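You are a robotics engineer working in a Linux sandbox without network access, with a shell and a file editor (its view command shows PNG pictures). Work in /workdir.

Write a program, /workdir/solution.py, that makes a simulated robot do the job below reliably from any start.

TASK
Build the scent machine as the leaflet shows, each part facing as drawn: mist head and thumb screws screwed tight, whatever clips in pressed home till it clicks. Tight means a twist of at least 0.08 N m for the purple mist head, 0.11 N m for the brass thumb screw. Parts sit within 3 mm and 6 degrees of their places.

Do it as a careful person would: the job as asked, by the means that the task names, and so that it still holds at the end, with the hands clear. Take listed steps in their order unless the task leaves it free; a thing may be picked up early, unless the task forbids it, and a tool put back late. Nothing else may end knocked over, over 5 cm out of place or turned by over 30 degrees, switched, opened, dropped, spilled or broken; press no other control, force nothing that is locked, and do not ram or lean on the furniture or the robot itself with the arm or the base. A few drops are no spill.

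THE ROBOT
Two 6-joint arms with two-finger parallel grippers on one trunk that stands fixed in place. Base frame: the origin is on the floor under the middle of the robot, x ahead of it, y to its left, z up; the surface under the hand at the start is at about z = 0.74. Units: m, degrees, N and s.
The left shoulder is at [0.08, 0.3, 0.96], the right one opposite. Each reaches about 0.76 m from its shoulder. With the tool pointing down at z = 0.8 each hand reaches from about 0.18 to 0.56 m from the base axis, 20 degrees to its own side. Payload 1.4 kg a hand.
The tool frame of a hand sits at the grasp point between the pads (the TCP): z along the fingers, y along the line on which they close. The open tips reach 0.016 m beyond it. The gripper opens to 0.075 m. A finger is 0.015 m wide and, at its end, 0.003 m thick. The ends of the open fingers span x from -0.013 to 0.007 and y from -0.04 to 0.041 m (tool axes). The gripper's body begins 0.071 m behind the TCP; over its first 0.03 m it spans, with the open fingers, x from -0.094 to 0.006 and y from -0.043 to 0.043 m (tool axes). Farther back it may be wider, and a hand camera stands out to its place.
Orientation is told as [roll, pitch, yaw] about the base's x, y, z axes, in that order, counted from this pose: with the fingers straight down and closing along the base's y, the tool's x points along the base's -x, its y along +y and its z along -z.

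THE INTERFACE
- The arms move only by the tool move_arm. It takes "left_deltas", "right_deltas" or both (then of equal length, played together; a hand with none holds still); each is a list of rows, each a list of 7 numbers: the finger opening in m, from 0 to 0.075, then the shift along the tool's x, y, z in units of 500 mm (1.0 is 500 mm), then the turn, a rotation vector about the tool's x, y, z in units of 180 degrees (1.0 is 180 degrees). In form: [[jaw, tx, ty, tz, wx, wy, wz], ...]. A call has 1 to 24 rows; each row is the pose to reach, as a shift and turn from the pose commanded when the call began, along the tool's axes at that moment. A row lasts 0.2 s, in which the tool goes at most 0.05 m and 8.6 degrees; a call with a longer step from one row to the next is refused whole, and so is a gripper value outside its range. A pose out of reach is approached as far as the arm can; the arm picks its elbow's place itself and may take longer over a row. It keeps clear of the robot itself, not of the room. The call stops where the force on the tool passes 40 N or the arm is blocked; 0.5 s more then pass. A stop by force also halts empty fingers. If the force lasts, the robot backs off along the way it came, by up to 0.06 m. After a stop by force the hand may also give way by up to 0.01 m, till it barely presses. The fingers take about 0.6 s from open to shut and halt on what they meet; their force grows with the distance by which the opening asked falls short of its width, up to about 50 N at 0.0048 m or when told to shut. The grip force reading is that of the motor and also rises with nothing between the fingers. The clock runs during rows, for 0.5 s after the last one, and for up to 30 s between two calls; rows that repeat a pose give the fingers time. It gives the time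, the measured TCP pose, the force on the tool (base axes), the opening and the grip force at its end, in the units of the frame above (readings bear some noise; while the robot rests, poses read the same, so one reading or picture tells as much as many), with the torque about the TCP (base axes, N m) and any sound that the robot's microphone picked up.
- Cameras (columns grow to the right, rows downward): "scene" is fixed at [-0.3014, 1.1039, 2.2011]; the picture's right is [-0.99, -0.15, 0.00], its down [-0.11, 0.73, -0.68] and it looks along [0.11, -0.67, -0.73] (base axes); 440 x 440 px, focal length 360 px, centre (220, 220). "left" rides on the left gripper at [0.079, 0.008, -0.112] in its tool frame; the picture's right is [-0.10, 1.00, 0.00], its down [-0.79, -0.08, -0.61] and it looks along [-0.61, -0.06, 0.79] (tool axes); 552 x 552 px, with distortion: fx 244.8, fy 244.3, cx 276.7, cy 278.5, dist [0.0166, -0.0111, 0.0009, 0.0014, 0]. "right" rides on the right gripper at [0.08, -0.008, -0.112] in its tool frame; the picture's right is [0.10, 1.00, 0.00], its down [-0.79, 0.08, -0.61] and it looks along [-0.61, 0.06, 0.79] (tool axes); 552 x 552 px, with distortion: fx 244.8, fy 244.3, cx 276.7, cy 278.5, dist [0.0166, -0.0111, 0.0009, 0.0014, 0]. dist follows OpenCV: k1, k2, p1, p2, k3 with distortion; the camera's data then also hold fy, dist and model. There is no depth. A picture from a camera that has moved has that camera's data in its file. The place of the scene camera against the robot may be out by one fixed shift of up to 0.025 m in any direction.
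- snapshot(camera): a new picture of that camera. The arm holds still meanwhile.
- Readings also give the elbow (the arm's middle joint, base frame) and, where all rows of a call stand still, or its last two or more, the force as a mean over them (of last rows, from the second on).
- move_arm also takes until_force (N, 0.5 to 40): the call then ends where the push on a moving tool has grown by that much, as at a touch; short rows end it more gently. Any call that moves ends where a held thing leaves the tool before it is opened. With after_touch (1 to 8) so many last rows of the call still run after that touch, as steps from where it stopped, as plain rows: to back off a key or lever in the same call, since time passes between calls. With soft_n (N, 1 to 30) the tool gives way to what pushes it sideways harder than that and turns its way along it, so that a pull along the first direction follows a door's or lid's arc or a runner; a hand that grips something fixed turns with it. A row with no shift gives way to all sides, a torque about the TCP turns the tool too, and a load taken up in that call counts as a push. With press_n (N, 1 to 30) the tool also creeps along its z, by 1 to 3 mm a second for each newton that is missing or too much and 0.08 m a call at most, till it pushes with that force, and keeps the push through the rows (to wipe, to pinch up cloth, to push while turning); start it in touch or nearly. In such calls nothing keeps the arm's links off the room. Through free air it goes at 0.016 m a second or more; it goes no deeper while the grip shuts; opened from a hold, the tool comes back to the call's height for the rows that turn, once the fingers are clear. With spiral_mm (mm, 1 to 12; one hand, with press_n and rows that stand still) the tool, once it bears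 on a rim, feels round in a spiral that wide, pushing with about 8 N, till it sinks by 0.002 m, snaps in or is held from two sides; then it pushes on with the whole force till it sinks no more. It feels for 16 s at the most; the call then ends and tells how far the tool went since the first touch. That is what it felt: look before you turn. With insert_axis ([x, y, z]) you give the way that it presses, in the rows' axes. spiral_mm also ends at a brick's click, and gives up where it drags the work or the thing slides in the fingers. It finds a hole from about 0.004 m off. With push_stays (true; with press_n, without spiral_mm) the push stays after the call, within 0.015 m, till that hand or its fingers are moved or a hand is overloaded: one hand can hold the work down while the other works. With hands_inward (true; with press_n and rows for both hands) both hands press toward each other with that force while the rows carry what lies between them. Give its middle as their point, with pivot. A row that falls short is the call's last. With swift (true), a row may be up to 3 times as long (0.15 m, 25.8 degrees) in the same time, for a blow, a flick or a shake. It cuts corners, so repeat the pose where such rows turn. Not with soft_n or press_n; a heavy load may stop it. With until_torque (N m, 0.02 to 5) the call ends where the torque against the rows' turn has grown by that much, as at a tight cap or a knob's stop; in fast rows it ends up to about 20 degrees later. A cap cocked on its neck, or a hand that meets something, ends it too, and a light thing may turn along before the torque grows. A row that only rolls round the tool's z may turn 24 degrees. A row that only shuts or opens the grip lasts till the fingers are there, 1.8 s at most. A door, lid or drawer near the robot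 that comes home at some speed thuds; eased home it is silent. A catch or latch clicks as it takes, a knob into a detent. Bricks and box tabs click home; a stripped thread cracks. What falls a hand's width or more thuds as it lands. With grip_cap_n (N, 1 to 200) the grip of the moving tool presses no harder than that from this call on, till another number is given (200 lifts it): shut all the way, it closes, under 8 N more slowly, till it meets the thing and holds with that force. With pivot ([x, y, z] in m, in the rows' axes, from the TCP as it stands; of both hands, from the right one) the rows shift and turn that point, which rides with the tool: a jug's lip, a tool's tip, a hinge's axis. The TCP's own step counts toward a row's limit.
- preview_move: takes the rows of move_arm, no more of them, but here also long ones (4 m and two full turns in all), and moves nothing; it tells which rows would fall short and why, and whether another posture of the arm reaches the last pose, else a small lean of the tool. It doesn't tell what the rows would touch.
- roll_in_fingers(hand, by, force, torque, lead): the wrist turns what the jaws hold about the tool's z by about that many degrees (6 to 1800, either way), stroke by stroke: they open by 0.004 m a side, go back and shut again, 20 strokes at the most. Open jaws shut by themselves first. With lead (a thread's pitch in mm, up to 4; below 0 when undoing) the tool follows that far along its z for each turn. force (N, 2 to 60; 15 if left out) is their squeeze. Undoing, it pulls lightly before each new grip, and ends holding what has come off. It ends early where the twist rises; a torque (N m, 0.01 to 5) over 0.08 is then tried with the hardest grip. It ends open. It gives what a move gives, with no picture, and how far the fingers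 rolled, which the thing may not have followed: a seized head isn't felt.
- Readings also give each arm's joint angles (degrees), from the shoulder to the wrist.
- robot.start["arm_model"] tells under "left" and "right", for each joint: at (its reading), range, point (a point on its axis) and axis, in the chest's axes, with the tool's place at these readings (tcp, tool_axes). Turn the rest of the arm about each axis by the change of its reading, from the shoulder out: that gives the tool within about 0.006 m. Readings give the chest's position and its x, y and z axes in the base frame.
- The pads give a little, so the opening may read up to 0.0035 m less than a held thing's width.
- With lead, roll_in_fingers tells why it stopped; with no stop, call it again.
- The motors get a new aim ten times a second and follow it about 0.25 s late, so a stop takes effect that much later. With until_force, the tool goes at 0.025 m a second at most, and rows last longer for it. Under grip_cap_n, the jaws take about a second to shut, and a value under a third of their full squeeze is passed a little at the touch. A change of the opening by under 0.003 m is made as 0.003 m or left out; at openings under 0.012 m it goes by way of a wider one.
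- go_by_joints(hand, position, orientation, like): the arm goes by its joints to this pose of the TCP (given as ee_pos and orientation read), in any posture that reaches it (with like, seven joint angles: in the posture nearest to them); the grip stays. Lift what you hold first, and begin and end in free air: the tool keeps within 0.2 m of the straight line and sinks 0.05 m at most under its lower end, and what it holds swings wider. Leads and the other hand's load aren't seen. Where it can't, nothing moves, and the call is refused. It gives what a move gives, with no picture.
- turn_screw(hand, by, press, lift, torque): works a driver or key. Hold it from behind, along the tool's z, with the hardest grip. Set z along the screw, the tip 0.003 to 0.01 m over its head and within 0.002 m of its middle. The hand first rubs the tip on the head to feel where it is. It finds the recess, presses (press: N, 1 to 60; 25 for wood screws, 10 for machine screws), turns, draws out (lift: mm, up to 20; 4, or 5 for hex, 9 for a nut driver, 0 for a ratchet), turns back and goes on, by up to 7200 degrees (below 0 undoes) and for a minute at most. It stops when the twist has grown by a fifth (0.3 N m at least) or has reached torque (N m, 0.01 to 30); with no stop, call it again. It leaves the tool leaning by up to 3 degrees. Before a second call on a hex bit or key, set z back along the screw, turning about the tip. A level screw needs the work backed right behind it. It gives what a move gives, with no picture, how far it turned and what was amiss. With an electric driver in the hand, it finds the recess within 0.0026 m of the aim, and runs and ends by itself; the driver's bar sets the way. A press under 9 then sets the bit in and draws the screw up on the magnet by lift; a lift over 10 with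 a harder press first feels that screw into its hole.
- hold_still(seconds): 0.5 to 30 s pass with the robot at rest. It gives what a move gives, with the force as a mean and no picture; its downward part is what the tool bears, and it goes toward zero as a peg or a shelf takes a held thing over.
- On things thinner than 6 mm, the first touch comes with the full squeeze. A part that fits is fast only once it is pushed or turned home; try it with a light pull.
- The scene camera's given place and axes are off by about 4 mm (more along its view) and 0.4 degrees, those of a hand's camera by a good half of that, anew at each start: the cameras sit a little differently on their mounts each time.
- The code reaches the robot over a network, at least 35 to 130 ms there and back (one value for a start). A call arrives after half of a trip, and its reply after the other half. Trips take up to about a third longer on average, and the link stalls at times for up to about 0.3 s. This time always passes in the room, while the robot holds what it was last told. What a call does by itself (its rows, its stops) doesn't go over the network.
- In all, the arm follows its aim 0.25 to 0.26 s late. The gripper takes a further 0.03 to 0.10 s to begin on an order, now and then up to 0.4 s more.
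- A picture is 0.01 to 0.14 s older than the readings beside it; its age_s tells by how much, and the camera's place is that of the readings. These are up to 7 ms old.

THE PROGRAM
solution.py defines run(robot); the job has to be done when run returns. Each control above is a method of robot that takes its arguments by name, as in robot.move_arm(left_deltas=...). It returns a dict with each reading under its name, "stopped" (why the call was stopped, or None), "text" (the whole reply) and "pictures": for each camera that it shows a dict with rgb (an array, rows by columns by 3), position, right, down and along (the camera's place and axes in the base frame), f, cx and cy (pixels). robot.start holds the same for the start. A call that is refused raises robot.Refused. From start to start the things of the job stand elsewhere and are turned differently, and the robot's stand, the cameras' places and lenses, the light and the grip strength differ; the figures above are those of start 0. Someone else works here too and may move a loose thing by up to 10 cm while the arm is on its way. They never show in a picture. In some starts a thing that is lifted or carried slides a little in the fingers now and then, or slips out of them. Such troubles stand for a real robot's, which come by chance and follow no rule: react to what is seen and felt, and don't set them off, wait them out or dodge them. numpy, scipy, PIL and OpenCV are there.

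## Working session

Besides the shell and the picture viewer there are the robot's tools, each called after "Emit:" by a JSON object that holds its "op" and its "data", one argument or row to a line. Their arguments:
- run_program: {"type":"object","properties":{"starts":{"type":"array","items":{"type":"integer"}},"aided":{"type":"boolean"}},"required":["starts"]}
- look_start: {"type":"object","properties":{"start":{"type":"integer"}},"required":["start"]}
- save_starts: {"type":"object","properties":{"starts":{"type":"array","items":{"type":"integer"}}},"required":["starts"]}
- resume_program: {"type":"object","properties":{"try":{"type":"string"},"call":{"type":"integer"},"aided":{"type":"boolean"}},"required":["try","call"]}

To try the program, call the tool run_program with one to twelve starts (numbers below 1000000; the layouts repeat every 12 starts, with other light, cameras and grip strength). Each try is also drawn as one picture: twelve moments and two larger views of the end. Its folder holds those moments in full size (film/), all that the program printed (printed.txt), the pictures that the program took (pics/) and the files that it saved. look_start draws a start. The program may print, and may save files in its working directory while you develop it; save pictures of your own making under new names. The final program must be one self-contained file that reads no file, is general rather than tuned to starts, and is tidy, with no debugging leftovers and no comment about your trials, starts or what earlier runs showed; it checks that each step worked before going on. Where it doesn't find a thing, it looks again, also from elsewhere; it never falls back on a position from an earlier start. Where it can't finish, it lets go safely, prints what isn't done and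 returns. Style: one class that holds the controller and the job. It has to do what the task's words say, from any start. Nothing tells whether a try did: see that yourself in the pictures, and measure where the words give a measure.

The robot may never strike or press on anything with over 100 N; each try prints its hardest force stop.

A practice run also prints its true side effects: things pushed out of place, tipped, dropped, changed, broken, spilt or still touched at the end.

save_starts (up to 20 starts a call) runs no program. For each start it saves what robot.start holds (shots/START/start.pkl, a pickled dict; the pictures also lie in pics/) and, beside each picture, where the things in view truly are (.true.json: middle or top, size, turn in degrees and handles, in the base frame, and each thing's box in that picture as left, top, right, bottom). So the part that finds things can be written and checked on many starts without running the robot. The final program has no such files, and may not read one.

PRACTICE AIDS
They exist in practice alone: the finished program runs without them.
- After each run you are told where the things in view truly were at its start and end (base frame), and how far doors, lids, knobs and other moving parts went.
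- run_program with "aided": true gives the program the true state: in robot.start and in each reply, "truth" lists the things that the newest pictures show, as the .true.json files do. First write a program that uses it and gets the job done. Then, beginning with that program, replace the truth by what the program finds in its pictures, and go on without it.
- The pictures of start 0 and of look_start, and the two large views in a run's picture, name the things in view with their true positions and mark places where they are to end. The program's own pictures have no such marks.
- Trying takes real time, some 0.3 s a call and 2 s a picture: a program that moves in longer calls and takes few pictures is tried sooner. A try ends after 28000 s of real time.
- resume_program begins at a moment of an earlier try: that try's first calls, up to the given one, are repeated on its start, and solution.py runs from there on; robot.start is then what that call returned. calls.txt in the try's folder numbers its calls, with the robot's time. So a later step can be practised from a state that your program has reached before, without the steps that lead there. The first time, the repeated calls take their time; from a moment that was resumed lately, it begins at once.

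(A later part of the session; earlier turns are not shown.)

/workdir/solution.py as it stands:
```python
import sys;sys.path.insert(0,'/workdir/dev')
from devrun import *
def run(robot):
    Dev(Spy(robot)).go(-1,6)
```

```bash
cd /workdir; cat src/p_survey.py src/r_job.py
```

```text
    # ------------------------------------------------------------ finding things

    def overview(self, lift):
        """Pictures of the whole table from well above it."""
        views = []
        for hand in SIDE:
            for x, y, z, yaw, pitch in OVERVIEW:
                self.travel(hand, hand_pose(hand, x, y, z + lift, yaw, pitch), JAW_OPEN)
                views.append(self.snap(hand))
        return views

    def sweep(self, spots, earlier=()):
        """Close views of many spots on the table, from other sides than the earlier ones."""
        views = []
        for side in sorted(SIDE, key=self.parked.get):
            for x, y in sorted((s for s in spots if (s[1] > 0) == (side == "left")), key=lambda s: (abs(s[1]), s[0])):
                point = np.array([x, y, 0.0])
                point[2] = 10 + height(self.room()[1], point)
                if height(self.table, point) and point[2] < 130:
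                    near = [view for view in (*earlier, *views) if norm(view.point - point) < 200]
                    for view in self.look_at(point, near, 175):
                        view.point = point
                        views.append(view)
        return views

    def take_stock(self):
        """Finds the large things, calibrates the arms on them and finds the parts."""
        for hand in SIDE:
            self.parked[hand] = self.go_to(hand, parking_pose(hand))
        views = self.overview(0)
        for hand in SIDE:
            self.fit_mount(hand, [view for view in views if view.hand == hand][::2])
        for lift in (25, -15, None):
            self.place_cameras(views)
            for view in views:
                self.mask_fingers(view)
            self.calibrate_arms(views)
            if len(self.marks) == len(LANDMARKS) and self.cover.T is not None or lift is None:
                break
            views += self.overview(lift)
        if self.chassis.T is None or self.cover.T is None:
            raise Trouble("the chassis or the cover is not to be seen")
        self.find_table(views)
        close = self.sweep(WHOLE_TABLE)
        self.marks = [thing for thing in self.marks if thing is not self.chassis]
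        self.search(self.parts, views + close)
        self.views = views + close  #DBG
        self.save("stock")  #DBG
        for part in self.parts:
            if part.T is not None and part.merit < SURE:
                close += self.examine(part)
        for spots in ([], np.add(WHOLE_TABLE, (-30, 65))):
            missing = [part for part in self.parts if part.T is None]
            if missing:
                close += self.sweep(spots, close)
                self.search(missing, views + close)

    def examine(self, part):
        """Takes close views of a part from several sides and gives them; forgets its pose if it is not there."""
        views, point = [], apply(part.T, colour_middle(part.shape)[None])[0]
        for _ in range(4 if part.kind == "bridge" else 2):
            for view in self.look_at(point, views, 150, part):
                view.point = point
                views.append(view)
        if not views:
            return views
        colour, ground = main_colour(part.shape), self.ground(part)
        rest = [without(view, self.others(part), CONFUSED.get(colour, [colour])) for view in views]
        fits = [self.refit(part, views, part.T, spread([3, 3, 1.5], 4)), self.fit_about(part, rest, point, ground)]
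        self.note("examine", part.kind, [(round(f.merit, 2), round(f.support, 2), step_between(part.T, f.T)) for f in fits if f])  #DBG
        fit = max((fit for fit in fits if fit), key=lambda fit: fit.merit)
        if part.kind == "bridge":
            fit.T = fit.T @ holes_side(views, fit.T)
        for view in views: self.picture(view, part, fit.T, "examine")  #DBG
        part.T, part.merit = fit.T if fit.merit > LIKELY else None, fit.merit
        return views

    def locate(self, part):
        """Makes sure where a loose part is, searching ever farther afield if it is not where it was."""
        rounds, views = [WHOLE_TABLE, np.add(WHOLE_TABLE, (-30, 65))], []
        if part.T is not None:
            ring = apply(about("z", np.arange(0, 360, 60)), np.array([[100.0, 0, 0]]))[:, 0]
            rounds = [[], (part.T[:3, 3] + ring)[:, :2]] + rounds
            views += self.examine(part)
        for spots in rounds:
            if part.T is not None:
                return
            views += self.sweep(spots, views)
            for _ in range(3):
                self.search([part], views)
                if part.T is None:
                    break
                views += self.examine(part)
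                if part.T is not None:
                    return
        raise Trouble("the %s is not to be found" % part.kind)

    def move_machine(self, T):
        """Notes where the chassis is, with all that is in it."""
        for thing in (self.chassis, self.cover, *self.parts):
            if thing.place is not None:
                thing.T = None if T is None else T @ thing.place

    def base(self):
        """What shows best where the machine is."""
        return self.chassis if self.cover.place is None else self.cover

    def locate_large(self, thing):
        """Makes sure where the chassis or the cover is, and searches the table for it if it has been moved."""
        last, views = thing.T, []
        for _ in range(2):
            views += self.look_at(last[:3, 3] + [0, 0, 0.7 * thing.shape.corners[:, 2].max()], views, 230, thing)
        seen = max((self.sight(thing, view, last, 7) for view in views), key=lambda s: s.support, default=None)
        self.note("large", thing.kind, seen and (seen.support, step_between(last, seen.T)))  #DBG
        if seen and seen.support > 0.55:
            thing.T = seen.T
        else:
            views += self.overview(20)
            for view in views:
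                self.mask_fingers(view)
            if thing.place is not None:
                self.move_machine(None)
            if not self.find_large(thing, views, 10):
                thing.T = last
        if thing.place is not None:
            self.move_machine(levelled(thing.T @ inv(thing.place), 0))
        self.machine_known |= thing is self.base()

    def register(self, hand, doubt=1.0):
        """A view from where the hand is, by which the machine's place is set as this arm finds it."""
        view, base = self.view_from(hand), self.base()
        for doubt in (doubt, 6, 12):
            seen = self.sight(base, view, base.T, doubt)
            self.note("register", doubt, seen.support, seen.count, step_between(base.T, seen.T))  #DBG
            if seen.support > 0.55:
                break
        else:
            self.picture(view, base, seen.T, "lost")  #DBG
            self.machine_known = False
            raise Trouble("the machine is not where it was")
        level = levelled(seen.T, base.T[2, 3])
        self.drift[hand], view.T = (level @ inv(seen.T) @ T for T in (self.drift[hand], view.T))
        self.move_machine(level @ inv(base.place))
        return view

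    # ------------------------------------------------------------ fitting a part

    def install(self, part, step, shake):
        """Picks a part up, passes it to the other hand if need be, and lowers it into its place."""
        grasps, turns = grasps_of(part.kind), SYMMETRY[part.kind]
        prices = grasps.prices + shake * self.rng.random(len(grasps.prices))
        leans = (0,) if len(turns) > 4 or part.kind in HEAVY else (0, -12, 12)
        goals = at(z=step.drop) @ self.chassis.T @ step.place @ turns
        here = {hand: self.offers(hand, part, part.T @ turns, [(8, 0), (4, 0.8)], leans=leans) for hand in SIDE}
        there = {hand: self.offers(hand, part, goals, [(4, 0), (2, 0.5)], upright=1 + 10 * step.twist, rise=step.rim + 38)
                 for hand in SIDE}
        plans = []
        for hand in SIDE:
            first, direct = prices + here[hand].cost, prices + here[hand].cost + there[hand].cost
            plans += [(direct.min(), hand, direct.argmin(), hand), (first.min() + 100, hand, first.argmin(), None)]
        for hand in SIDE if part.kind not in HEAVY else ():
            first, second = prices + here[hand].cost, prices + there[OTHER[hand]].cost
            if first.min() + second.min() + HANDOVER_PRICE < min(plan[0] for plan in plans):
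                plan = self.plan_handover(hand, part, grasps, first, second)
                if plan:
                    plans.append((plan.cost + HANDOVER_PRICE, hand, plan.first, OTHER[hand]))
        cost, hand, g, placer = min(plans, key=lambda plan: plan[0])
        self.note("plan", part.kind, cost, hand, placer, grasps.widths[g], grasps.poses[g][:3, 3], "tilts", slope(-here[hand].tool[g][:3, 2]), slope(-there[hand].tool[g][:3, 2]), [round(p[0], 1) for p in plans])  #DBG
        if not np.isfinite(cost):
            raise Trouble("there is no way to take the " + part.kind)
        stand = self.chassis.T
        if part is self.cover and placer:
            self.travel(hand, at(z=45) @ there[hand].tool[g], JAW_OPEN)
            self.register(hand, 5)
            self.register(hand)
        self.pick(hand, part, here[hand], g)
        if placer is None:
            raise Trouble("the %s has to be taken in another way" % part.kind)
        if placer != hand:
            g = self.hand_over(hand, part, prices + there[placer].cost)
        self.seat(placer, part, step, inv(stand) @ at(z=-step.drop) @ there[placer].pose[g], there[placer].jaw[g])

    def seat(self, hand, part, step, place, jaw):
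        """Brings the held part over its place on the chassis, feels it in and lets go."""
        def over(lift):
            return at(z=lift) @ self.chassis.T @ place @ inv(part.grip)

        def look(doubt):
            self.check_held(hand, self.view_from(hand) if part is self.cover else self.register(hand, doubt))

        self.travel(hand, over(step.rim + 32))
        look(5)
        for attempt in range(5):
            lowest = over(step.drop + 3)[None]
            if not np.isfinite(self.strain(hand, lowest, step.rim) + crowding(self.room(), lowest, part.width))[0]:
                raise Trouble("the %s cannot be put in as it is held" % part.kind)
            aside = at(*apply(about("z", 137 * attempt), np.array([[1.2 * (attempt > 1), 0, 0]]))[0])
            self.steer(hand, over(step.rim + 9))
            for _ in range(2):
                look(1)
                self.settle(hand, aside @ over(step.rim + 4), 0.6, 6)
            self.true(part.kind)  #DBG
            if self.feel_in(hand, part, step):
                self.let_go(hand, jaw)
                return
            self.relax(hand)
            self.slide(hand, at(z=8) @ self.tool(hand))
        raise Trouble("the %s does not go in" % part.kind)

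    def feel_in(self, hand, part, step):
        """Lowers the held part till it bears, and feels round where that is too soon; tells whether it went in."""
        def lift():
            self.note("lift", step_between(self.chassis.T @ step.place, self.tool(hand) @ part.grip)[:3])  #DBG
            return (self.tool(hand) @ part.grip)[2, 3] - step.place[2, 3]

        low = max(step.rest, step.drop)
        for _ in range(3):
            self.touch_down(hand)
            if lift() < step.rest + 0.2 * min(step.rim - step.rest, 13):
                return True
            self.bear_down(hand, 6, spiral_mm=5)
            if not self.reading["stopped"]:
                return lift() < low + 0.3 * min(step.rim - low, 13)
            if lift() < low + 5:
                return True
        return False

    def is_in(self, part, step):
        """Looks from two sides whether a part sits in its place, and notes it if so."""
        part.place = None
        if part.T is None or norm((part.T - self.chassis.T @ step.place)[:2, 3]) > 15:
            return False
        places = step.place @ SYMMETRY[part.kind]
        place = places[apart(self.chassis.T @ places, part.T)[1].argmin()]
        hand, views = min(SIDE, key=self.parked.get), []
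        for _ in range(2):
            T = self.viewpoint(hand, (self.chassis.T @ place)[:3, 3] + [0, 0, 6 + 45 * (part is self.cover)], views, 140, part)
            if T is not None:
                self.travel(hand, T, JAW_OPEN)
            before = self.chassis.T
            view = self.view_from(hand) if part is self.cover else self.register(hand, 3)
            for earlier in views:
                earlier.T = self.chassis.T @ inv(before) @ earlier.T
            views.append(view)
        goal = self.chassis.T @ place
        fits = [self.judge(part, views, at(z=lift) @ goal, spread([1.5, 1.5, 2.5], 3))
                for lift in np.arange(0, min(step.rim, 16) + 1, 3.5)]
        fit = max(fits, key=lambda fit: fit.merit)
        off, part.T = step_between(goal, fit.T), fit.T
        self.note("is_in", part.kind, fit.merit, fit.support, off)  #DBG
        self.true(part.kind)  #DBG
        for view in views: self.picture(view, part, fit.T, "in")  #DBG
        shift, turn, lift = (6, 2, 5.5) if part is self.cover else (3, 7, step.rest + 2.5)
        if fit.merit > LIKELY and norm(off[:2]) < shift and norm(off[3:]) < turn and off[2] < lift:
            part.T, part.place, part.lift = goal, place, off[2]
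        return part.place is not None

    def press(self, part):
        """Presses a part home with the shut fingertips, till it clicks."""
        yaw, pitch = (a.ravel() for a in np.meshgrid(np.arange(0, 360, 15), (0, 15, 30, -15)))
        top = apply(part.place, part.shape.corners)[:, 2].max() + max(part.lift, 0)
        poses = at(*part.place[:2, 3], top) @ about("z", yaw) @ about("y", -pitch) @ DOWN @ at(np.where(pitch > 0, 3, -1), 0, -16)
        T = self.chassis.T @ poses
        across = 2 * np.abs(poses[:, 0, 0]) * (part.kind in ("cell", "card"))
        price = crowding(self.room(part), at(z=1) @ T, 0) + across + np.abs(pitch) / 20 + 0.3 * self.rng.random(len(T))
        cost = {hand: price + self.strain(hand, T) + self.parked[hand]
                + np.abs(self.reach(hand, T)[0] - self.joints(hand)).max(1) / 200 for hand in SIDE}
        hand = min(SIDE, key=lambda hand: cost[hand].min())
        pose = poses[cost[hand].argmin()]
        self.travel(hand, at(z=25) @ self.chassis.T @ pose)
        self.set_jaw(hand, 0, grip_cap_n=15)
        self.register(hand, 4)
        self.steer(hand, at(z=9) @ self.chassis.T @ pose)
        self.register(hand)
        self.settle(hand, at(z=5) @ self.chassis.T @ pose, 0.8, 5)
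        self.touch_down(hand)
        self.note("touched", step_between(self.chassis.T @ pose, self.tool(hand)))  #DBG
        for force in (16, 24, 30, 30, 30):
            if self.clicks or self.reading["stopped"] or self.tool(hand)[2, 3] < top + 16 - 14:
                break
            self.bear_down(hand, force, 8)
            self.note("pressed", step_between(self.chassis.T @ pose, self.tool(hand)))  #DBG
        self.relax(hand)
        self.slide(hand, at(z=25) @ self.tool(hand))
        if not self.clicks:
            raise Trouble("the %s did not click" % part.kind)

    def tighten(self, part, step):
        """Takes a part from straight above and screws it in, half a turn at a time, till it holds its twist."""
        def arc(hand):
            T = at(*part.T[:3, 3] + [0, 0, z]) @ about("z", -np.arange(0, 720, 7.5)) @ DOWN @ at(-PAD)
            q, spare = self.reach(hand, T)
            k = np.argmin(np.abs(SIDE[hand] * q[:48, 5] - 92) + 100 * (spare[:48] < 3))
            return T[k:k + 25], spare[k:k + 25].min()

        def turn(poses, twist):
            start = self.tool(hand)
            self.send(hand, self.command(hand, poses), until_torque=twist)
            self.note("turned", apart(start, self.tool(hand))[1], self.tool(hand)[2, 3] - part.T[2, 3], self.reading[hand + "_torque"])  #DBG
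            return "torque" in (self.reading["stopped"] or ""), apart(start, self.tool(hand))[1]

        z, width, force = KNURLS[part.kind]
        hand, firm = max(SIDE, key=lambda hand: arc(hand)[1]), False
        self.travel(hand, at(z=25) @ arc(hand)[0][0], width + 14)
        self.register(hand, 5)
        for _ in range(int(2 * step.rest / step.pitch) + 8):
            self.register(hand)
            T = arc(hand)[0]
            self.steer(hand, T[0], 3)
            self.settle(hand, T[0], 1.0)
            self.shut(hand, part, width, force)
            stopped, angle = turn(at(z=-np.minimum(np.arange(24), 4)) @ T[1:], 1.15 * step.twist)
            done, firm = firm and stopped and angle < 50, stopped
            if stopped and not done:
                self.relax(hand)
                turn(self.tool(hand) @ at(PAD) @ about("z", np.arange(1, 21)) @ at(-PAD), 0.2)
            self.relax(hand)
            self.set_jaw(hand, width + 14)
            if done:
                break
            self.play(hand, self.command(hand, at(z=3) @ T[apart(T, self.tool(hand))[1].argmin()::-1]))
        self.slide(hand, at(z=30) @ self.tool(hand))
        if not (self.is_in(part, step) and part.lift < 2 and done):
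            raise Trouble("the %s is not tight" % part.kind)

    # ------------------------------------------------------------ the job

    def next_part(self, kind):
        """A loose part of this kind, freshly located; of several, the one that lies highest."""
        if kind == "cover":
            self.locate_large(self.cover)
            return self.cover
        loose = [part for part in self.parts if part.kind == kind and part.place is None]
        part = max(loose, key=lambda part: -1 if part.T is None else part.T[2, 3])
        self.locate(part)
        return part

    def complete(self, step):
        """Carries out one step of the leaflet, starting over from what is seen whenever something goes wrong."""
        part = None
        for attempt in range(8):
            try:
                if attempt:
                    self.recover()
                if part is None or not self.is_in(part, step):
                    part = self.next_part(step.kind)
                    self.install(part, step, 0.4 * attempt)
                    if not self.is_in(part, step):
                        raise Trouble("the %s does not sit in its place" % step.kind)
                if step.clips and not self.clicks:
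                    self.press(part)
                if step.twist:
                    self.tighten(part, step)
                return
            except Trouble as trouble:
                self.note("TROUBLE", trouble)  #DBG
                print("Starting over, since %s." % trouble)
        raise Trouble("the %s could not be fitted" % step.kind)

    def prepare(self):
        """Takes stock and, if it can, brings the chassis within easy reach."""
        self.take_stock()
        for attempt in range(3):
            try:
                if attempt:
                    self.recover()
                return self.bring_chassis()
            except Trouble as trouble:
                self.note("TROUBLE", trouble)  #DBG
                print("Starting over, since %s." % trouble)
        self.recover()

    def stand_clear(self):
        """Takes both hands away from the work, empty."""
        for attempt in range(3):
            try:
                if attempt or any(self.held.values()):
                    self.machine_known = True
                    self.recover()
                for hand in sorted(SIDE, key=self.parked.get):
                    self.park(hand)
                return
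            except Trouble as trouble:
                print("Standing clear again, since %s." % trouble)

    def build(self):
        todo = list(STEPS)
        try:
            self.prepare()
            while todo:
                self.complete(todo[0])
                todo.pop(0)
            print("The scent machine is built.")
        except Trouble as trouble:
            print("Giving up, since %s. Not done: %s." % (trouble, ", ".join(step.kind for step in todo)))
        self.stand_clear()


def run(robot):
    ScentMachineBuilder(robot).build()
```

```bash
cd /workdir; cat src/q_handle.py; cat dev/devrun.py dev/build.py
```

```text
    # ------------------------------------------------------------ planning a grasp

    def strain(self, hand, T, rise=45):
        """A price for how awkward each tool pose is for the arm; infinite out of reach."""
        spare = np.minimum(*(joints_for(hand, self.errors[hand], at(z=lift) @ T)[1] for lift in (0, rise)))
        tilt = slope(-T[..., :3, 2])
        return np.where((spare > 3) & (tilt < 66), (tilt / 45) ** 2 + 0.12 * np.maximum(12 - spare, 0), np.inf)

    def offers(self, hand, part, poses, margins, prices=0.0, upright=0.0, leans=(0,), rise=45):
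        """For each grasp on a part at one of these poses: the lowest price, with its pose, tool pose and opening.

        margins: the room beside each pad and its price. leans: by how much the fingers may meet the part askew.
        """
        grasps, room = grasps_of(part.kind), self.room(part)
        askew = at(z=8 - np.abs(leans) / 6) @ about("x", leans) @ at(z=-8)
        T = (poses[:, None, None] @ grasps.poses @ askew[:, None]).reshape(-1, len(grasps.poses), 4, 4)
        prices = (np.ones(len(poses)) * prices)[:, None] + np.abs(leans) / 6
        cost = self.strain(hand, T, rise) + prices.reshape(-1, 1) + upright * slope(-T[..., :3, 2]) / 45
        every = np.arange(len(grasps.poses))
        best = SimpleNamespace(cost=every + np.inf, row=every * 0, jaw=every * 0.0)
        for row in np.argsort(cost, 0):
            for margin, extra in margins:
                g = np.flatnonzero(cost[row, every] + extra < best.cost - 0.1)
                jaw = np.minimum(grasps.widths[g] + 2 * margin, JAW_OPEN)
                total = cost[row[g], g] + extra + crowding(room, T[row[g], g], jaw)
                free = np.isfinite(total)
                total[free] += crowding(room, T[row[g], g][free] @ at(z=-APPROACH), jaw[free])
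                better = total < best.cost[g]
                g = g[better]
                best.cost[g], best.row[g], best.jaw[g] = total[better], row[g], jaw[better]
        best.pose, best.tool = poses[best.row // len(leans)], T[best.row, every]
        return best

    def reach_to_meet(self, hand, T):
        """The least room to the joint limits on a hand's way to each of these meeting poses."""
        return np.min([joints_for(hand, self.errors[hand], pose)[1] for pose in (T, *way_to_meet(hand, T, 2))], 0)

    def meeting(self, giver, poses, part, grasps, widths):
        """The giver's best pose, of these, for both hands to have their grasps on a part; None if there is none."""
        taker, relief = OTHER[giver], np.maximum(self.room(part)[12], HEADROOM)
        pairs = np.stack([poses, poses @ inv(grasps[0]) @ grasps[1]], 1)
        wrists = apply(pairs, -WRIST_TO_TCP[None])[..., 0, 1]
        pairs = pairs[SIDE[giver] * (wrists[:, 0] - wrists[:, 1]) > 150]
        spare = np.minimum(self.reach_to_meet(giver, pairs[:, 0]), self.reach_to_meet(taker, pairs[:, 1]))
        price = pairs[:, 0, 2, 3] / 150 - np.minimum(spare, 22) / 10
        for k in np.flatnonzero(spare > 7)[np.argsort(price[spare > 7])[:30]]:
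            gaps = []
            for n, hand in enumerate((giver, taker)):
                way, jaw = way_to_meet(hand, pairs[k, n], 6), min(widths[n] + 14, JAW_OPEN)
                points = apply(way, np.concatenate(hand_points(jaw))[::3])
                gaps += [gap_over(relief, points).min() - 20,
                         hands_apart(inv(pairs[k, 1 - n]) @ way, widths[1 - n], jaw).min() - 6,
                         -depth_in(part.shape, apply(grasps[n] @ inv(pairs[k, n]), points)).max() - 4]
            if min(gaps) > 0:
                return pairs[k, 0]
        return None

    def plan_handover(self, giver, part, held, first, second):
        """The cheapest way to pass a part on, from one of the grasps held (prices: first) to any (prices: second)."""
        grasps, turns = grasps_of(part.kind), SYMMETRY[part.kind][::1 + len(SYMMETRY[part.kind]) // 12]
        a, b, s = (k.ravel() for k in np.meshgrid(np.argsort(first)[:70], np.argsort(second)[:120], range(len(turns))))
        relative = inv(held.poses)[a] @ turns[s] @ grasps.poses[b]
        cost = first[a] + second[b] + np.where(relative[:, 2, 2] < 0.3, 0, np.inf)
        poses = meeting_poses(giver)
        poses = poses[self.reach_to_meet(giver, poses) > 7]
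        order = np.argsort(cost)[:min(np.isfinite(cost).sum(), 6000)]
        for k in (order[start:start + 300] for start in range(0, len(order), 300)):
            gap = np.min([hands_apart(relative[k], held.widths[a[k]] + u, grasps.widths[b[k]] + v)
                          for u, v in ((0, 14), (10, 0))], 0)
            cost[k] += np.where(gap > 2.5, 0.3 * np.maximum(6 - gap, 0), np.inf)
            for j in k[np.argsort(cost[k])[:min((gap > 2.5).sum(), 12)]]:
                pair = held.poses[a[j]], turns[s[j]] @ grasps.poses[b[j]]
                T = self.meeting(giver, poses, part, pair, (held.widths[a[j]], grasps.widths[b[j]]))
                if T is not None:
                    return SimpleNamespace(cost=cost[j], first=a[j], second=b[j], turn=turns[s[j]], T=T)
        return None

    # ------------------------------------------------------------ picking up and letting go

    def steer(self, hand, T, step=6.0):
        """Moves the tool straight to T, allowing for how far it trails its command just now."""
        trail = np.clip(self.trail(hand), self.sag[hand] - 2, self.sag[hand] + 2)
        goal = forward(hand, np.clip(self.reach(hand, T)[0] + trail, JOINT_MIN, JOINT_MAX))
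        self.play(hand, stepped(self.aim[hand], goal, step, min(step / 2, 7)))

    def settle(self, hand, T, tolerance, tries=3):
        """Nudges the tool till it is at T."""
        for _ in range(tries):
            off = step_between(self.tool(hand), T)
            if norm(off * [1, 1, 0.3, 0.3, 0.3, 0.5]) < tolerance:
                break
            self.steer(hand, T, 3.0)
        self.note("settled", step_between(T, self.tool(hand)))  #DBG

    def shut(self, hand, part, width, force=45):
        """Shuts the fingers on a part, and checks that they stop at its width."""
        self.set_jaw(hand, 0, grip_cap_n=force)
        if not width - 4.5 < self.opening(hand) < width + 2.5:
            raise Trouble("the fingers shut to %.0f mm on the %s" % (self.opening(hand), part.kind))

    def see_held(self, hand, view):
        """Refines how the part lies in the fingers, where it may also have slid; tells whether it is there."""
        part, tool = self.held[hand], view.T @ inv(self.mount[hand])
        T = tool @ part.gripped
        fit = self.judge(part, [view], tool @ part.grip, carried(spread([1.3, 0.4, 1.3], [0.8, 2.5, 0.8]), tool, T[:3, 3]), T)
        slid = self.refit(part, [view], T, carried(spread([4, 0.6, 4], [1.5, 12, 1.5]), tool, T[:3, 3]))
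        self.note("held", part.kind, fit.merit, fit.support, step_between(inv(tool) @ T, inv(tool) @ fit.T), "slid", slid.merit, step_between(inv(tool) @ T, inv(tool) @ slid.T) if slid.merit > fit.merit + 0.05 else "")  #DBG
        if slid.merit > max(fit.merit + 0.12, LIKELY):
            fit, part.gripped = slid, inv(tool) @ slid.T
        self.picture(view, part, fit.T, "held")  #DBG
        if fit.merit > 0.4:
            part.T, part.grip = fit.T, inv(tool) @ fit.T
        return fit.merit > 0.4

    def check_held(self, hand, view):
        part = self.held[hand]
        if self.opening(hand) < part.width - 4.5 or not self.see_held(hand, view):
            raise Trouble("the %s is not in the fingers as it should be" % part.kind)

    def close_in(self, hand, part, grasp, g, view, cov):
        """From just short of a part: fits it once more, moves in to the grasp number g and shuts the fingers."""
        grasps, fit = grasps_of(part.kind), self.refit(part, [view], part.T, cov)
        self.note("before", part.kind, fit.merit, fit.support, step_between(part.T, fit.T))  #DBG
        self.picture(view, part, fit.T, "before")  #DBG
        if fit.merit < LIKELY:
            raise Trouble("the %s is not where it was" % part.kind)
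        part.T, target = fit.T, fit.T @ grasp
        for short in (22, 4):
            self.steer(hand, target @ at(z=-short))
        self.steer(hand, target, 3.0)
        self.settle(hand, target, 1.0)
        off = step_between(np.eye(4), inv(target) @ self.tool(hand))
        self.shut(hand, part, grasps.widths[g])
        self.held = dict.fromkeys(SIDE) | {hand: part}
        part.grip = part.gripped = inv(grasps.poses[g] @ nudged(np.eye(4), off * [1, 0, 1, 0, 1, 0]))
        part.width = grasps.widths[g]

    def pick(self, hand, part, offer, g):
        """Takes a part by the grasp number g of an offer."""
        part.T = part.home = offer.pose[g]
        self.travel(hand, offer.tool[g] @ at(z=-APPROACH), offer.jaw[g])
        self.close_in(hand, part, inv(part.T) @ offer.tool[g], g, self.look(hand), spread([2.5, 2.5, 0.8], [1.5, 1.5, 3]))
        self.clicks, raised = 0, at(z=25) @ self.tool(hand)
        self.slide(hand, raised, 5.0)
        for _ in range(2 * (part.kind in HEAVY)):
            self.sag[hand] = self.trail(hand)
            self.slide(hand, raised, 5.0)
        self.check_held(hand, self.view_from(hand))

    def hand_over(self, giver, part, prices):
        """Passes a part to the other hand, whose grasps have these prices; gives the number of the new grasp."""
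        taker, grasps, width = OTHER[giver], grasps_of(part.kind), part.width
        held = SimpleNamespace(poses=inv(part.grip)[None], widths=np.array([width]))
        plan = self.plan_handover(giver, part, held, np.zeros(1), prices)
        if plan is None:
            raise Trouble("the %s cannot be handed over as it is held" % part.kind)
        grasp = plan.turn @ grasps.poses[plan.second]
        self.note("handover", plan.cost, plan.T[:3, 3], plan.T[:3, 2], (plan.T @ part.grip @ grasp)[:3, 2], grasps.widths[plan.second])  #DBG
        self.travel(giver, way_to_meet(giver, plan.T, 2)[1])
        self.together = True
        self.travel(taker, way_to_meet(taker, plan.T @ part.grip @ grasp, 2)[1], grasps.widths[plan.second] + 14)
        self.slide(giver, plan.T, 12.0)
        self.check_held(giver, self.view_from(giver))
        self.slide(taker, way_to_meet(taker, part.T @ grasp, 2)[0], 12.0)
        view = self.view_from(taker)
        part.T = part.T @ plan.turn
        self.close_in(taker, part, grasps.poses[plan.second], plan.second, view, spread(3, 2))
        self.withdraw(giver, width + 10)
        self.check_held(taker, self.view_from(taker))
        return plan.second

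    def withdraw(self, hand, jaw):
        """Opens the fingers that far and draws them back, away from the other hand if that is near."""
        self.set_jaw(hand, jaw)
        if self.together:
            for T in way_to_meet(hand, self.tool(hand), 2):
                self.slide(hand, T, 10.0)
            self.together = False
            self.park(hand)
        else:
            self.slide(hand, self.tool(hand) @ at(z=-APPROACH), 6.0)

    def let_go(self, hand, jaw):
        part, self.held[hand], self.sag[hand] = self.held[hand], None, np.zeros(6)
        part.T = self.tool(hand) @ part.grip
        self.relax(hand, 1.5)
        self.withdraw(hand, jaw)

    def bear_down(self, hand, force, rows=6, **options):
        """Presses straight down with that force for so many rows; gives how far the tool sank."""
        start = self.tool(hand)
        self.send(hand, np.array([self.aim[hand]] * rows), press_n=force, insert_axis=(-start[2, :3]).tolist(), **options)
        return start[2, 3] - self.tool(hand)[2, 3]

    def touch_down(self, hand):
        """Lowers the tool till what it holds bears on something."""
        for _ in range(8):
            if self.bear_down(hand, 4) < 8:
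                break

    def resting_places(self, hand, part):
        """Poses in which a part may be laid on free, flat spots, priced; a tray is best, as it keeps things from rolling."""
        if part.kind in HEAVY:
            return part.home[None], np.zeros(1)
        relief, radius = self.room()[1][::5, ::5], int(part.shape.radius + 20) // 5
        top = widened(relief, radius)
        free = (top == widened(relief, -radius)) & (top <= TRAY_FLOOR) & (widened(self.table[::5, ::5], -radius - 6) > 0)
        spots = np.c_[np.argwhere(free) * 5 + MAP_CORNER, top[free]]
        prices = norm(spots[:, :2] - [450, SIDE[hand] * 220], axis=1) / 150 - spots[:, 2] / 6 + self.rng.random(len(spots))
        best = np.argsort(prices)[:10]
        turns = (RESTING[part.kind][:, None] @ SYMMETRY[part.kind][::1 + len(SYMMETRY[part.kind]) // 12]).reshape(-1, 4, 4)
        turns = np.r_[turns, (at(*-part.T[:3, 3]) @ part.T)[None]]
        lift = -apply(turns, part.shape.corners)[..., 2].min(1)
        T = at(*spots[best].T)[:, None, None] @ ROUND[:, None] @ at(z=lift) @ turns
        prices = prices[best, None, None] + np.zeros((len(ROUND), 1)) + lift / 12 + 4 * (np.arange(len(turns)) == len(turns) - 1)
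        return T.reshape(-1, 4, 4), prices.ravel()

    def put_down(self, hand):
        """Lays what a hand holds on a free spot."""
        part = self.held[hand]
        poses, prices = self.resting_places(hand, part)
        T = poses @ inv(part.grip)
        cost = prices + self.strain(hand, T)
        best = np.argsort(cost)[:300]
        cost = cost[best] + crowding(self.room(), at(z=2) @ T[best], min(part.width + 10, JAW_OPEN))
        if np.isfinite(cost).any():
            self.travel(hand, at(z=20) @ T[best[cost.argmin()]])
        self.touch_down(hand)
        self.let_go(hand, part.width + 10)

    def recover(self):
        """After a mishap: brings the hands into free air, lays down what they hold and finds the machine again."""
        for hand in sorted(SIDE, key=lambda hand: self.held[hand] is not None):
            part = self.held[hand]
            self.relax(hand)
            if part and (self.opening(hand) < part.width - 4.5 or part.width < 5 and not self.see_held(hand, self.view_from(hand))):
                part.T = self.tool(hand) @ part.grip
                part.T[2, 3] = height(self.room()[1], part.T[:3, 3]) + 10 * (part.kind not in HEAVY)
                part, self.held[hand], self.sag[hand] = None, None, np.zeros(6)
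            if part:
                self.slide(hand, at(z=30) @ self.tool(hand), 5.0)
                self.put_down(hand)
            elif not self.parked[hand]:
                self.withdraw(hand, self.opening(hand) + 10)
        if not self.machine_known:
            self.locate_large(self.base())

    # ------------------------------------------------------------ the chassis

    def stands(self):
        """Free places for the chassis, one for each way that it may face, priced by how far the arms must reach."""
        x, y, yaw = np.mgrid[370:560:10, -200:201:10, -180:180:15].reshape(3, -1, 24).transpose(0, 2, 1)
        T = at(x, y) @ about("z", yaw)
        price = stand_price(T)
        room, rim = self.room(self.chassis), skin([box(230, 135, 0, 0.1, None)], 14)
        near = widened(room[12][::4, ::4], 10).repeat(4, 0).repeat(4, 1)
        for k in range(len(T)):
            points = apply(T[k], rim)
            free = (height(room[12], points).max(1) == 0) & (height(self.table, points).min(1) > 0)
            price[k] += np.where(free, height(near, points).max(1) / 60, np.inf)
        k = np.arange(len(T)), price.argmin(1)
        return T[k], price[k]

    def bring_chassis(self):
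        """Moves the chassis to where both arms reach it well."""
        chassis, grasps = self.chassis, grasps_of("chassis")
        for _ in range(3):
            stands, prices = self.stands()
            self.note("stand", stand_price(chassis.T), prices.min())  #DBG
            if stand_price(chassis.T) < prices.min() + 2:
                return
            plans = []
            for hand in SIDE:
                here = self.offers(hand, chassis, chassis.T[None], [(9, 0)])
                there = self.offers(hand, chassis, stands, [(6, 0)], 2 * prices)
                total = grasps.prices + here.cost + there.cost
                plans.append((total.min(), hand, total.argmin(), here, there.pose[total.argmin()]))
            cost, hand, g, here, stand = min(plans, key=lambda plan: plan[0])
            self.note("plan", cost, hand, g, step_between(np.eye(4), stand))  #DBG
            if not np.isfinite(cost):
                return
            self.machine_known = False
            self.pick(hand, chassis, here, g)
            self.travel(hand, at(z=20) @ stand @ inv(chassis.grip))
            self.touch_down(hand)
            self.let_go(hand, grasps.widths[g] + 14)
            self.move_machine(levelled(chassis.T, 0))
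            self.register(hand, 6)
            self.machine_known = True
"""development wrapper: logs calls, records pictures, checkpoints"""
import os;os.environ['OMP_NUM_THREADS']='1';os.environ['OPENBLAS_NUM_THREADS']='1'
import sys,pickle,time,traceback,shutil,zlib;sys.path.insert(0,'/workdir/dev')
import main
from main import *
cv2.setNumThreads(1);main.print=lambda *a:None
np.set_printoptions(precision=2,suppress=True,linewidth=200,legacy='1.25')
def fmt(w): return ' '.join('%.2f'%x if isinstance(x,float) else str(x) for x in w).replace('array','')
class Spy:
    def __init__(s,robot,n=0):s.r=robot;s.n=n;s.start=robot.start;s.Refused=robot.Refused;s.log=open('log.txt','a',buffering=1);s.t0=time.time();s.truth=None;s.seen={}
    def __getattr__(s,k):
        def f(**a):
            s.n+=1;r=getattr(s.r,k)(**a)
            if r.get('truth'):
                s.truth=r['truth']
                for t in s.truth:s.seen[t['name'],tuple(np.round(np.array(t['centre'])*100))]=t
            if k!='snapshot':
                h=a.get('hand') or ('left' if 'left_deltas' in a else 'right')
                extra=[l for l in r['text'].split('\n') if not l.startswith(('clock','left_','right_','chest')) and 'joints allow' not in l]
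                s.log.write('#%d t%.0f %s %s %s F%s w%.1f g%.0f %s\n'%(s.n,r['clock'],k,h[0],{x:(len(y) if 'deltas' in x else y) for x,y in a.items() if x not in('hand','insert_axis','position','orientation','like')},r[h+'_force'],r[h+'_gripper_width']*1e3,r[h+'_grip_force'],' | '.join(extra).replace('; the commanded pose is now the measured one','').replace('tool went since the first touch','went')))
            return r
        return f
class Dev(ScentMachineBuilder):
    def note(s,*w):s.robot.log.write('  '+fmt(w)+'\n')
    def snap(s,hand):
        v=super().snap(hand);v.n=s.robot.n;s.note('snap #%d'%v.n,hand);return v
    def picture(s,view,part,T,label):
        import off
        r=min(max(part.shape.radius*1.4,35),130);os.makedirs('c',exist_ok=True)
        cv2.imwrite('c/%04d_%s.png'%(view.n,label),off.crop(view,T[:3,3],r,[(part.shape,T)],300,'%d %s %s'%(view.n,label,part.kind),s.others(part)))
    def true(s,*kinds):
        from truth import short
        L=[(short(t['name']),np.array(t['centre'])*1e3-[0,0,740],t['yaw'],t['tilt']) for t in s.robot.truth or []]
        C=[at(p[0],p[1],0)@about('z',y) for n,p,y,t in L if n=='chassis']
        for n,p,y,t in L:
            if n in kinds and (n!='cell' or p[2]>24 or len(kinds)>1):
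                if C and n!='chassis' and norm(p[:2]-C[0][:2,3])<135:s.note('TRUE(ch)',n,apply(inv(C[0]),p[None])[0],'yaw %.0f tilt %.1f'%((y-step_between(np.eye(4),C[0])[5]+180)%360-180,t))
                elif n=='chassis' or not C:s.note('TRUE',n,p,'yaw %.0f tilt %.1f'%(y,t))
    def save(s,tag):
        d={k:v for k,v in vars(s).items() if k not in('robot','last_room','views') or k=='views' and tag=='stock'};d['reading']={k:v for k,v in s.reading.items() if k!='pictures'}
        A=[*s.large.values(),*s.parts];d['truth']=getattr(s.robot,'seen',None)
        for t in A:t.shape=None
        open('ck_%s.pkl'%tag,'wb').write(zlib.compress(pickle.dumps((s.robot.n,d)),1))
        for t in A:t.shape=SHAPES[t.kind]
        s.note('CHECKPOINT',tag,'call',s.robot.n,'clock %.0f real %.0f cpu %.0f'%(s.reading['clock'],time.time()-s.robot.t0,time.process_time()))
    def complete(s,step):
        k=[x is step for x in STEPS].index(True);s.save('s%d'%k);s.note('STEP',k,step.kind);super().complete(step);s.note('DONE',k,step.kind)
    def go(s,first=0,last=99):
        try:
            if first<0:s.prepare()
            for step in STEPS[max(first,0):last]:s.complete(step)
            s.save('end');s.stand_clear()
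        except Exception:s.note('EXC',traceback.format_exc()[-900:])
def restore(path,robot=None):
    n,d=pickle.loads(zlib.decompress(open(path,'rb').read()));b=Dev.__new__(Dev);vars(b).update(d);b.last_room=(None,None)
    for t in [*b.large.values(),*b.parts]:t.shape=SHAPES[t.kind]
    if robot:b.robot=Spy(robot,n)
    else:b.note=b.picture=lambda *w:None
    return b
"""python3 dev/build.py [final]: joins src/*.py into dev/main.py (and, with 'final', strips #DBG lines into solution.py)"""
import glob,sys
src=''.join(open(f).read() for f in sorted(glob.glob('/workdir/src/[a-z]_*.py')))
open('/workdir/dev/main.py','w').write(src)
if 'final' in sys.argv:
    open('/workdir/solution.py','w').write(''.join(l for l in src.splitlines(True) if '#DBG' not in l).rstrip()+'\n')
```

```bash
cd /workdir; cat dev/lg.py dev/st.py dev/why.py dev/t_find.py dev/look2.py; cat dev/off.py | head -60; ls dev runs | head -120; df -h . | tail -1
```

```text
"""lg.py run lo hi [regex to skip] : log lines of calls lo..hi, plain moves left out; tiles the crops of that span"""
import sys,glob,re,cv2,numpy as np
d=sorted(glob.glob('/workdir/runs/%s*'%sys.argv[1]))[-1];lo,hi=int(sys.argv[2]),int(sys.argv[3]);n=0
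skip=sys.argv[4] if len(sys.argv)>4 else '^$'
for l in open(d+'/log.txt'):
    l=l.rstrip();m=re.match(r'#(\d+)|  snap #(\d+)',l)
    if m:n=int(m.group(1) or m.group(2))
    if not lo<=n<=hi or l.startswith('  snap') or re.search(skip,l):continue
    if re.match(r"#\d+ t\d+ (move_arm . \{'\w+': \d+\}|go_to.*|go_by_joints . \{\}) F\[[^]]*\] w[-\d.]+ g[-\d]+ *$",l):continue
    l=re.sub(r"'?(left|right)_deltas'?: ",'n',l).replace("'",'').replace('move_arm ','').replace('stopped in row','row').replace('it sank and bears again, or is held from two sides','SANK')
    l=re.sub(r'(\d\.\d)\d+(?=[ \]])',r'\1',l) if '[' in l and not l.startswith('#') and not re.match(r'  (held|before|is_in|register|examine)',l) else l
    print(('' if l.startswith('#') else '%d'%n)+re.sub(r' +',' ',l)[:200])
F=[f for f in sorted(glob.glob(d+'/c/*.png')) if lo<=int(f.split('/')[-1][:4])<=hi][:18]
if F:
    ims=[cv2.imread(f) for f in F];c=min(len(ims),6)
    while len(ims)%c:ims.append(ims[0]*0)
    cv2.imwrite('/workdir/pics/m.png',np.vstack([np.hstack(ims[i:i+c]) for i in range(0,len(ims),c)]))
"""st.py run [regex] : per start, the lines that matter"""
import sys,glob,re
pat=sys.argv[2] if len(sys.argv)>2 else 'TROUBLE|EXC|Error|File|CHECKPOINT end'
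for d in sorted(glob.glob('/workdir/runs/%s_*'%sys.argv[1])):
    try:L=[l.rstrip() for l in open(d+'/log.txt')]
    except OSError:continue
    done=[l.split()[1] for l in L if l.startswith('  DONE')];print('==',d.split('/')[-1],'done',done[:1],done[-1:]);n='';step=''
    for l in L:
        m=re.match(r'#(\d+)|  snap #(\d+)',l)
        if m:n=m.group(1) or m.group(2)
        if l.startswith('  STEP'):step=l.split()[1]
        if re.search(pat,l):print(' s%s #%s'%(step,n),re.sub(r' +',' ',re.sub(r"'?(left|right)_deltas'?: ",'n',l).replace("'",'').replace('move_arm ',''))[:230])
"""why.py run_start step: why are offers infinite"""
from devrun import *
import glob
for a in sys.argv[1:]:
    r,k=a.split(':');b=restore(glob.glob('/workdir/runs/%s*/ck_s%s.pkl'%(r,k))[0]);step=STEPS[int(k)]
    print(a,step.kind,'chassis',step_between(np.eye(4),b.chassis.T)[[0,1,5]],'%.1f'%stand_price(b.chassis.T))
    L=[p for p in (*b.parts,b.cover) if p.kind==step.kind and p.place is None and p.T is not None];G=grasps_of(step.kind);S=SYMMETRY[step.kind]
    goals=at(z=step.drop)@b.chassis.T@step.place@S
    def rep(name,part,poses,margins,**kw):
        T=(poses[:,None]@G.poses).reshape(-1,4,4);o=[]
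        ok=slope(-T[:,:3,2])<66;w=np.tile(G.widths,len(poses))[ok];T=T[ok]
        c=np.isfinite(crowding(b.room(part),T,np.minimum(w+2*margins[-1][0],75)))
        for h in SIDE:
            s=np.isfinite(b.strain(h,T,kw.get('rise',45)));f=b.offers(h,part,poses,margins,**kw).cost
            o.append('%s reach %d both %d grasps %d min %.1f'%(h[0],s.sum(),(s&c).sum(),np.isfinite(f).sum(),f.min()))
        print('  ',name,poses[0][:3,3].round(),'free %d/%d'%(c.sum(),len(c)),' | '.join(o))
    rep('there',L[0],goals,[(4,0),(2,.5)],rise=step.rim+38)
    for p in L:rep('here',p,p.T@S,[(8,0),(4,.8)])
from devrun import *
from off import crop,show
from truth import union
import glob
def stock(n):
    f=sorted(glob.glob(f'/workdir/runs/*_start{n}/ck_stock.pkl'))[-1]
    _,d=pickle.loads(zlib.decompress(open(f,'rb').read()))
    if 'things' in d:
        d['large']={k:d['things'][k] for k in("chassis","cover","fittings tray","parts tray","leaflet")};d['chassis'],d['cover']=d['large']['chassis'],d['large']['cover'];d['marks']=[]
        for v in d['views']:v.screens=()
    b=Dev.__new__(Dev);vars(b).update(d);b.last_room=(None,None);b.note=b.picture=lambda *w:None
    for t in b.large.values():t.shape=SHAPES[t.kind];vars(t).setdefault('place',None)
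    b.parts=[thing_of(s.kind) for s in STEPS if s.kind!='cover']
    U=[x['truth'] for x in pickle.load(open(f'/workdir/runs/011_start{24+int(n)%12}/shots.pkl','rb'))]
    b.truth=union(U+[list((d.get('truth') or {}).values())])
    A=np.array([[p for n,p,y,_ in b.truth if n==k][0][:2] for k in('chassis','cover','fittings tray')]);B=np.array([b.large[k].T[:2,3] for k in('chassis','cover','fittings tray')])
    A0,B0=A.mean(0),B.mean(0);u,_,vt=np.linalg.svd((B-B0).T@(A-A0));R=u@vt
    b.truth=[(k,np.r_[R@(p[:2]-A0)+B0,p[2]],y,t) for k,p,y,t in b.truth]
    return b
def report(b):
    out=[]
    for p in b.parts:
        c=[(norm(x-(p.T[:3,3] if p.T is not None else 0)),t,x) for k,x,y,t in b.truth if k==p.kind]
        if p.T is None:out.append('%s MISSING %s'%(p.kind,c[0][2].round() if c else ''));continue
        e,t,x=min(c,key=lambda a:a[0]) if c else (-1,0,0)
        mt=slope(p.T[:3,2]);bad=e>9 or e<0 or p.merit<.85 or (p.kind!='cell' and min(abs(mt-t),abs(abs(mt-t)-90)if p.kind in('bridge','fan') else 99,abs(mt+t-180)if p.kind in('wheel','filter','fan','strap','bridge') else 99)>8)
        if bad:out.append('%s e%.0f tilt %.0f/%.0f sup %.2f like %.2f'%(p.kind,e,mt,t,p.fit.support,p.fit.likeness))
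    return '; '.join(out)
if __name__=='__main__':
  for n in sys.argv[1:]:
    b=stock(n)
    if len(sys.argv)==2:b.note=lambda *w:print(fmt(w))
    t=time.time();b.search(b.parts,b.views)
    print(n,len(b.views),'%.1fs'%(time.time()-t),report(b),flush=True)
    pickle.dump([p.T for p in b.parts],open(f'found{n}.pkl','wb'))
from t_find import *
ims=[]
for n in range(36,48):
    b=stock(n)
    for kind in sys.argv[1:]:
        P=[p for k,p,y,t in b.truth if k==kind]
        if not P:print(n,'no truth',kind);continue
        V=b.seeing(P[0],b.views,None,3)
        ims+=[crop(v,P[0],30,[],150,label='%d d%.0f'%(n,norm(v.T[:3,3]-P[0]))) for v in (V*3)[:3]]
show(ims,12)
# offline helpers on top of main.py
import sys,pickle,time;sys.path.insert(0,'/workdir/dev')
import main
from main import *
np.set_printoptions(precision=2,suppress=True,linewidth=170)
def mmT(T): T=T.copy();T[:3,3]=T[:3,3]*1e3-[0,0,740];return T
def camT(p):
    C=at(*(np.array(p['position'])*1e3-[0,0,740]));C[:3,:3]=Rotation.from_matrix(np.array([p['right'],p['down'],p['along']]).T).as_matrix();return C
def tile(ims,cols):
    ims=list(ims)
    while len(ims)%cols: ims.append(np.zeros_like(ims[0]))
    return np.vstack([np.hstack(ims[i:i+cols]) for i in range(0,len(ims),cols)])
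def crop(view,P,half,items=(),n=300,label='',others=(),gamma=.8):
    """zoomed crop about world point P with edge overlays; items=(shape,T)"""
    u,d=project(view,np.asarray(P,float));r=half*view.focal[0]/d;k=n/(2*r)
    M=np.array([[k,0,n/2-k*u[0]],[0,k,n/2-k*u[1]]]);im=cv2.warpAffine(view.image.astype('f4')/64,M,(n,n),flags=cv2.INTER_CUBIC)
    im=np.ascontiguousarray((np.clip(im/255,0,1)**gamma*255).astype('u1')[...,::-1])
    for j,(shape,T) in enumerate(items):
        i,_=visible_edges(view,shape,T,[o for o in others if o.T is not T])
        for x in project(view,apply(T,shape.points[i]))[0]@M[:,:2].T+M[:,2]: cv2.circle(im,(int(x[0]*16),int(x[1]*16)),11,((0,255,255),(255,0,255))[j>0],-1,cv2.LINE_AA,4)
    im=np.ascontiguousarray(im[::-1,::-1]);cv2.putText(im,label,(3,12),0,.4,(255,255,255),1)
    return im
def show(ims,cols,name='m'): cv2.imwrite(f'/workdir/pics/{name}.png',tile(ims,cols))
def rawview(p):
    K=np.array([[p['f'],0,p['cx']],[0,p['fy'],p['cy']],[0,0,1]])
    m=cv2.initUndistortRectifyMap(K,np.array(p['dist']),None,K,(552,552),cv2.CV_32FC2)[0]
    im=cv2.GaussianBlur(cv2.remap(p['rgb'].astype('f4'),m,None,cv2.INTER_CUBIC),(0,0),.5)
    free=np.zeros((552,552),'u1');free[4:-4,4:-4]=1
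    return SimpleNamespace(image=im,T=camT(p),focal=K[[0,1],[0,1]],centre=K[:2,2],free=free,hand=p.get('hand'))
def bundle(build,par,free,obs,rounds=(2.5,2,1.5,1.2),sig=1.0,spacing=1.5,quiet=False):
    """obs: list of namespaces(pairs=[(view,key,others)],T,cov,prior); build(par,key)->pieces. refines poses and parameters"""
    for R in rounds:
        cache={};M=[]
        for o in obs:
            rows=[]
            for view,key,others in o.pairs:
                if key not in cache:
                    S=solid(build(par,key),spacing);dP=[]
                    for k in free:
                        dV=(np.concatenate([p.corners.reshape(-1,3) for p in build(dict(par,**{k:par[k]+.1}),key)])-S.corners)/.1
                        dP.append(dV[S.ends[:,0]]*(1-S.share[:,None])+dV[S.ends[:,1]]*S.share[:,None])
                    cache[key]=S,np.array(dP)
                S,dP=cache[key];sm=visible_edges(view,S,o.T,others)
                if not len(sm[0]):continue
                J,d,c,sz=edge_terms(view,S,o.T,sm,o.T[:3,3],R)
                rows.append((J[:,:6],np.einsum('kij,ij->ik',dP[:,sm[0]],J[:,:3]@o.T[:3,:3]),d,c*sz/.36))
            if rows:M.append((o,*map(np.concatenate,zip(*rows))))
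        x=np.zeros(len(free));xs=[np.zeros(6)]*len(M)
        for it in range(6):
            H=np.eye(len(free))*sig;g=-x*sig;keep=[]
            for (o,A,B,d,w),xi in zip(M,xs):
                r=d-A@xi-B@x;W=w/(1+(r/(R/4))**2);P=inv(o.cov);Hi=inv(A.T@(A*W[:,None])+P);C=A.T@(B*W[:,None]);gi=A.T@(W*r)+P@(step_between(o.T,o.prior)-xi)
                H+=B.T@(B*W[:,None])-C.T@Hi@C;g+=B.T@(W*r)-C.T@Hi@gi;keep.append((Hi,C,gi))
            dx=np.linalg.solve(H,g);x+=dx;xs=[xi+Hi@(gi-C@dx) for xi,(Hi,C,gi) in zip(xs,keep)]
        for k,v in zip(free,x):par[k]+=v
        for m,xi in zip(M,xs):m[0].T=nudged(m[0].T,xi)
    sd=np.sqrt(np.diag(inv(H)))
    if not quiet:print(' '.join('%s=%.2f(%.2f)'%(k,par[k],e) for k,e in zip(free,sd)),'| med res %.2f'%np.median(np.abs(np.concatenate([m[3][m[4]>.5] for m in M]))))
def classes(v,names):
    cols=[(255,255,255),(0,0,255),(0,255,0),(255,0,0),(0,255,255),(255,0,255),(255,255,0),(0,128,255)];o=np.zeros(v.image.shape)
dev:
__pycache__
base.py
build.py
cal24.pkl
cal25.pkl
cal26.pkl
cal27.pkl
cal28.pkl
cal29.pkl
cal30.pkl
cal31.pkl
cal32.pkl
cal33.pkl
cal34.pkl
cal35.pkl
calib0.py
ch2.pkl
collect.py
cr.py
devrun.py
edges.py
eng.py
fitch.py
fitch2.py
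fitch3.py
fitch4.py
fitcover.py
fitfinger.py
fitfinger2.py
fitparts.py
fittray.py
found36.pkl
found42.pkl
found43.pkl
geo0.py
kin0.py
leaf.py
lg.py
look2.py
main.py
maps.py
mont.py
off.py
parts24.pkl
parts25.pkl
parts26.pkl
parts27.pkl
parts28.pkl
parts29.pkl
parts30.pkl
parts31.pkl
parts32.pkl
parts33.pkl
parts34.pkl
parts35.pkl
parts36.pkl
parts37.pkl
parts38.pkl
parts39.pkl
parts40.pkl
parts41.pkl
show_truth.py
st.py
t1.py
t2.py
t_cal.py
t_find.py
t_plan.py
truth.py
vw.py
why.py

runs:
002_start1
003_start0
004_start0
005_start0
006_start0
006_start8
007_start0
007_start2
007_start3
008_start0
009_start0
009_start5
011_start24
011_start25
011_start26
011_start27
011_start28
011_start29
011_start30
011_start31
011_start32
011_start33
011_start34
011_start35
012_start36
012_start37
013_start36
013_start37
013_start38
013_start39
013_start40
013_start41
014_start36
015_start36
016_start36
017_start36
018_start36
019_start36
020_start36
021_start36
022_start36
023_start36
024_start36
025_start36
026_start36
027_start36
/dev/vda        252G  3.8G   78G   5% /
```

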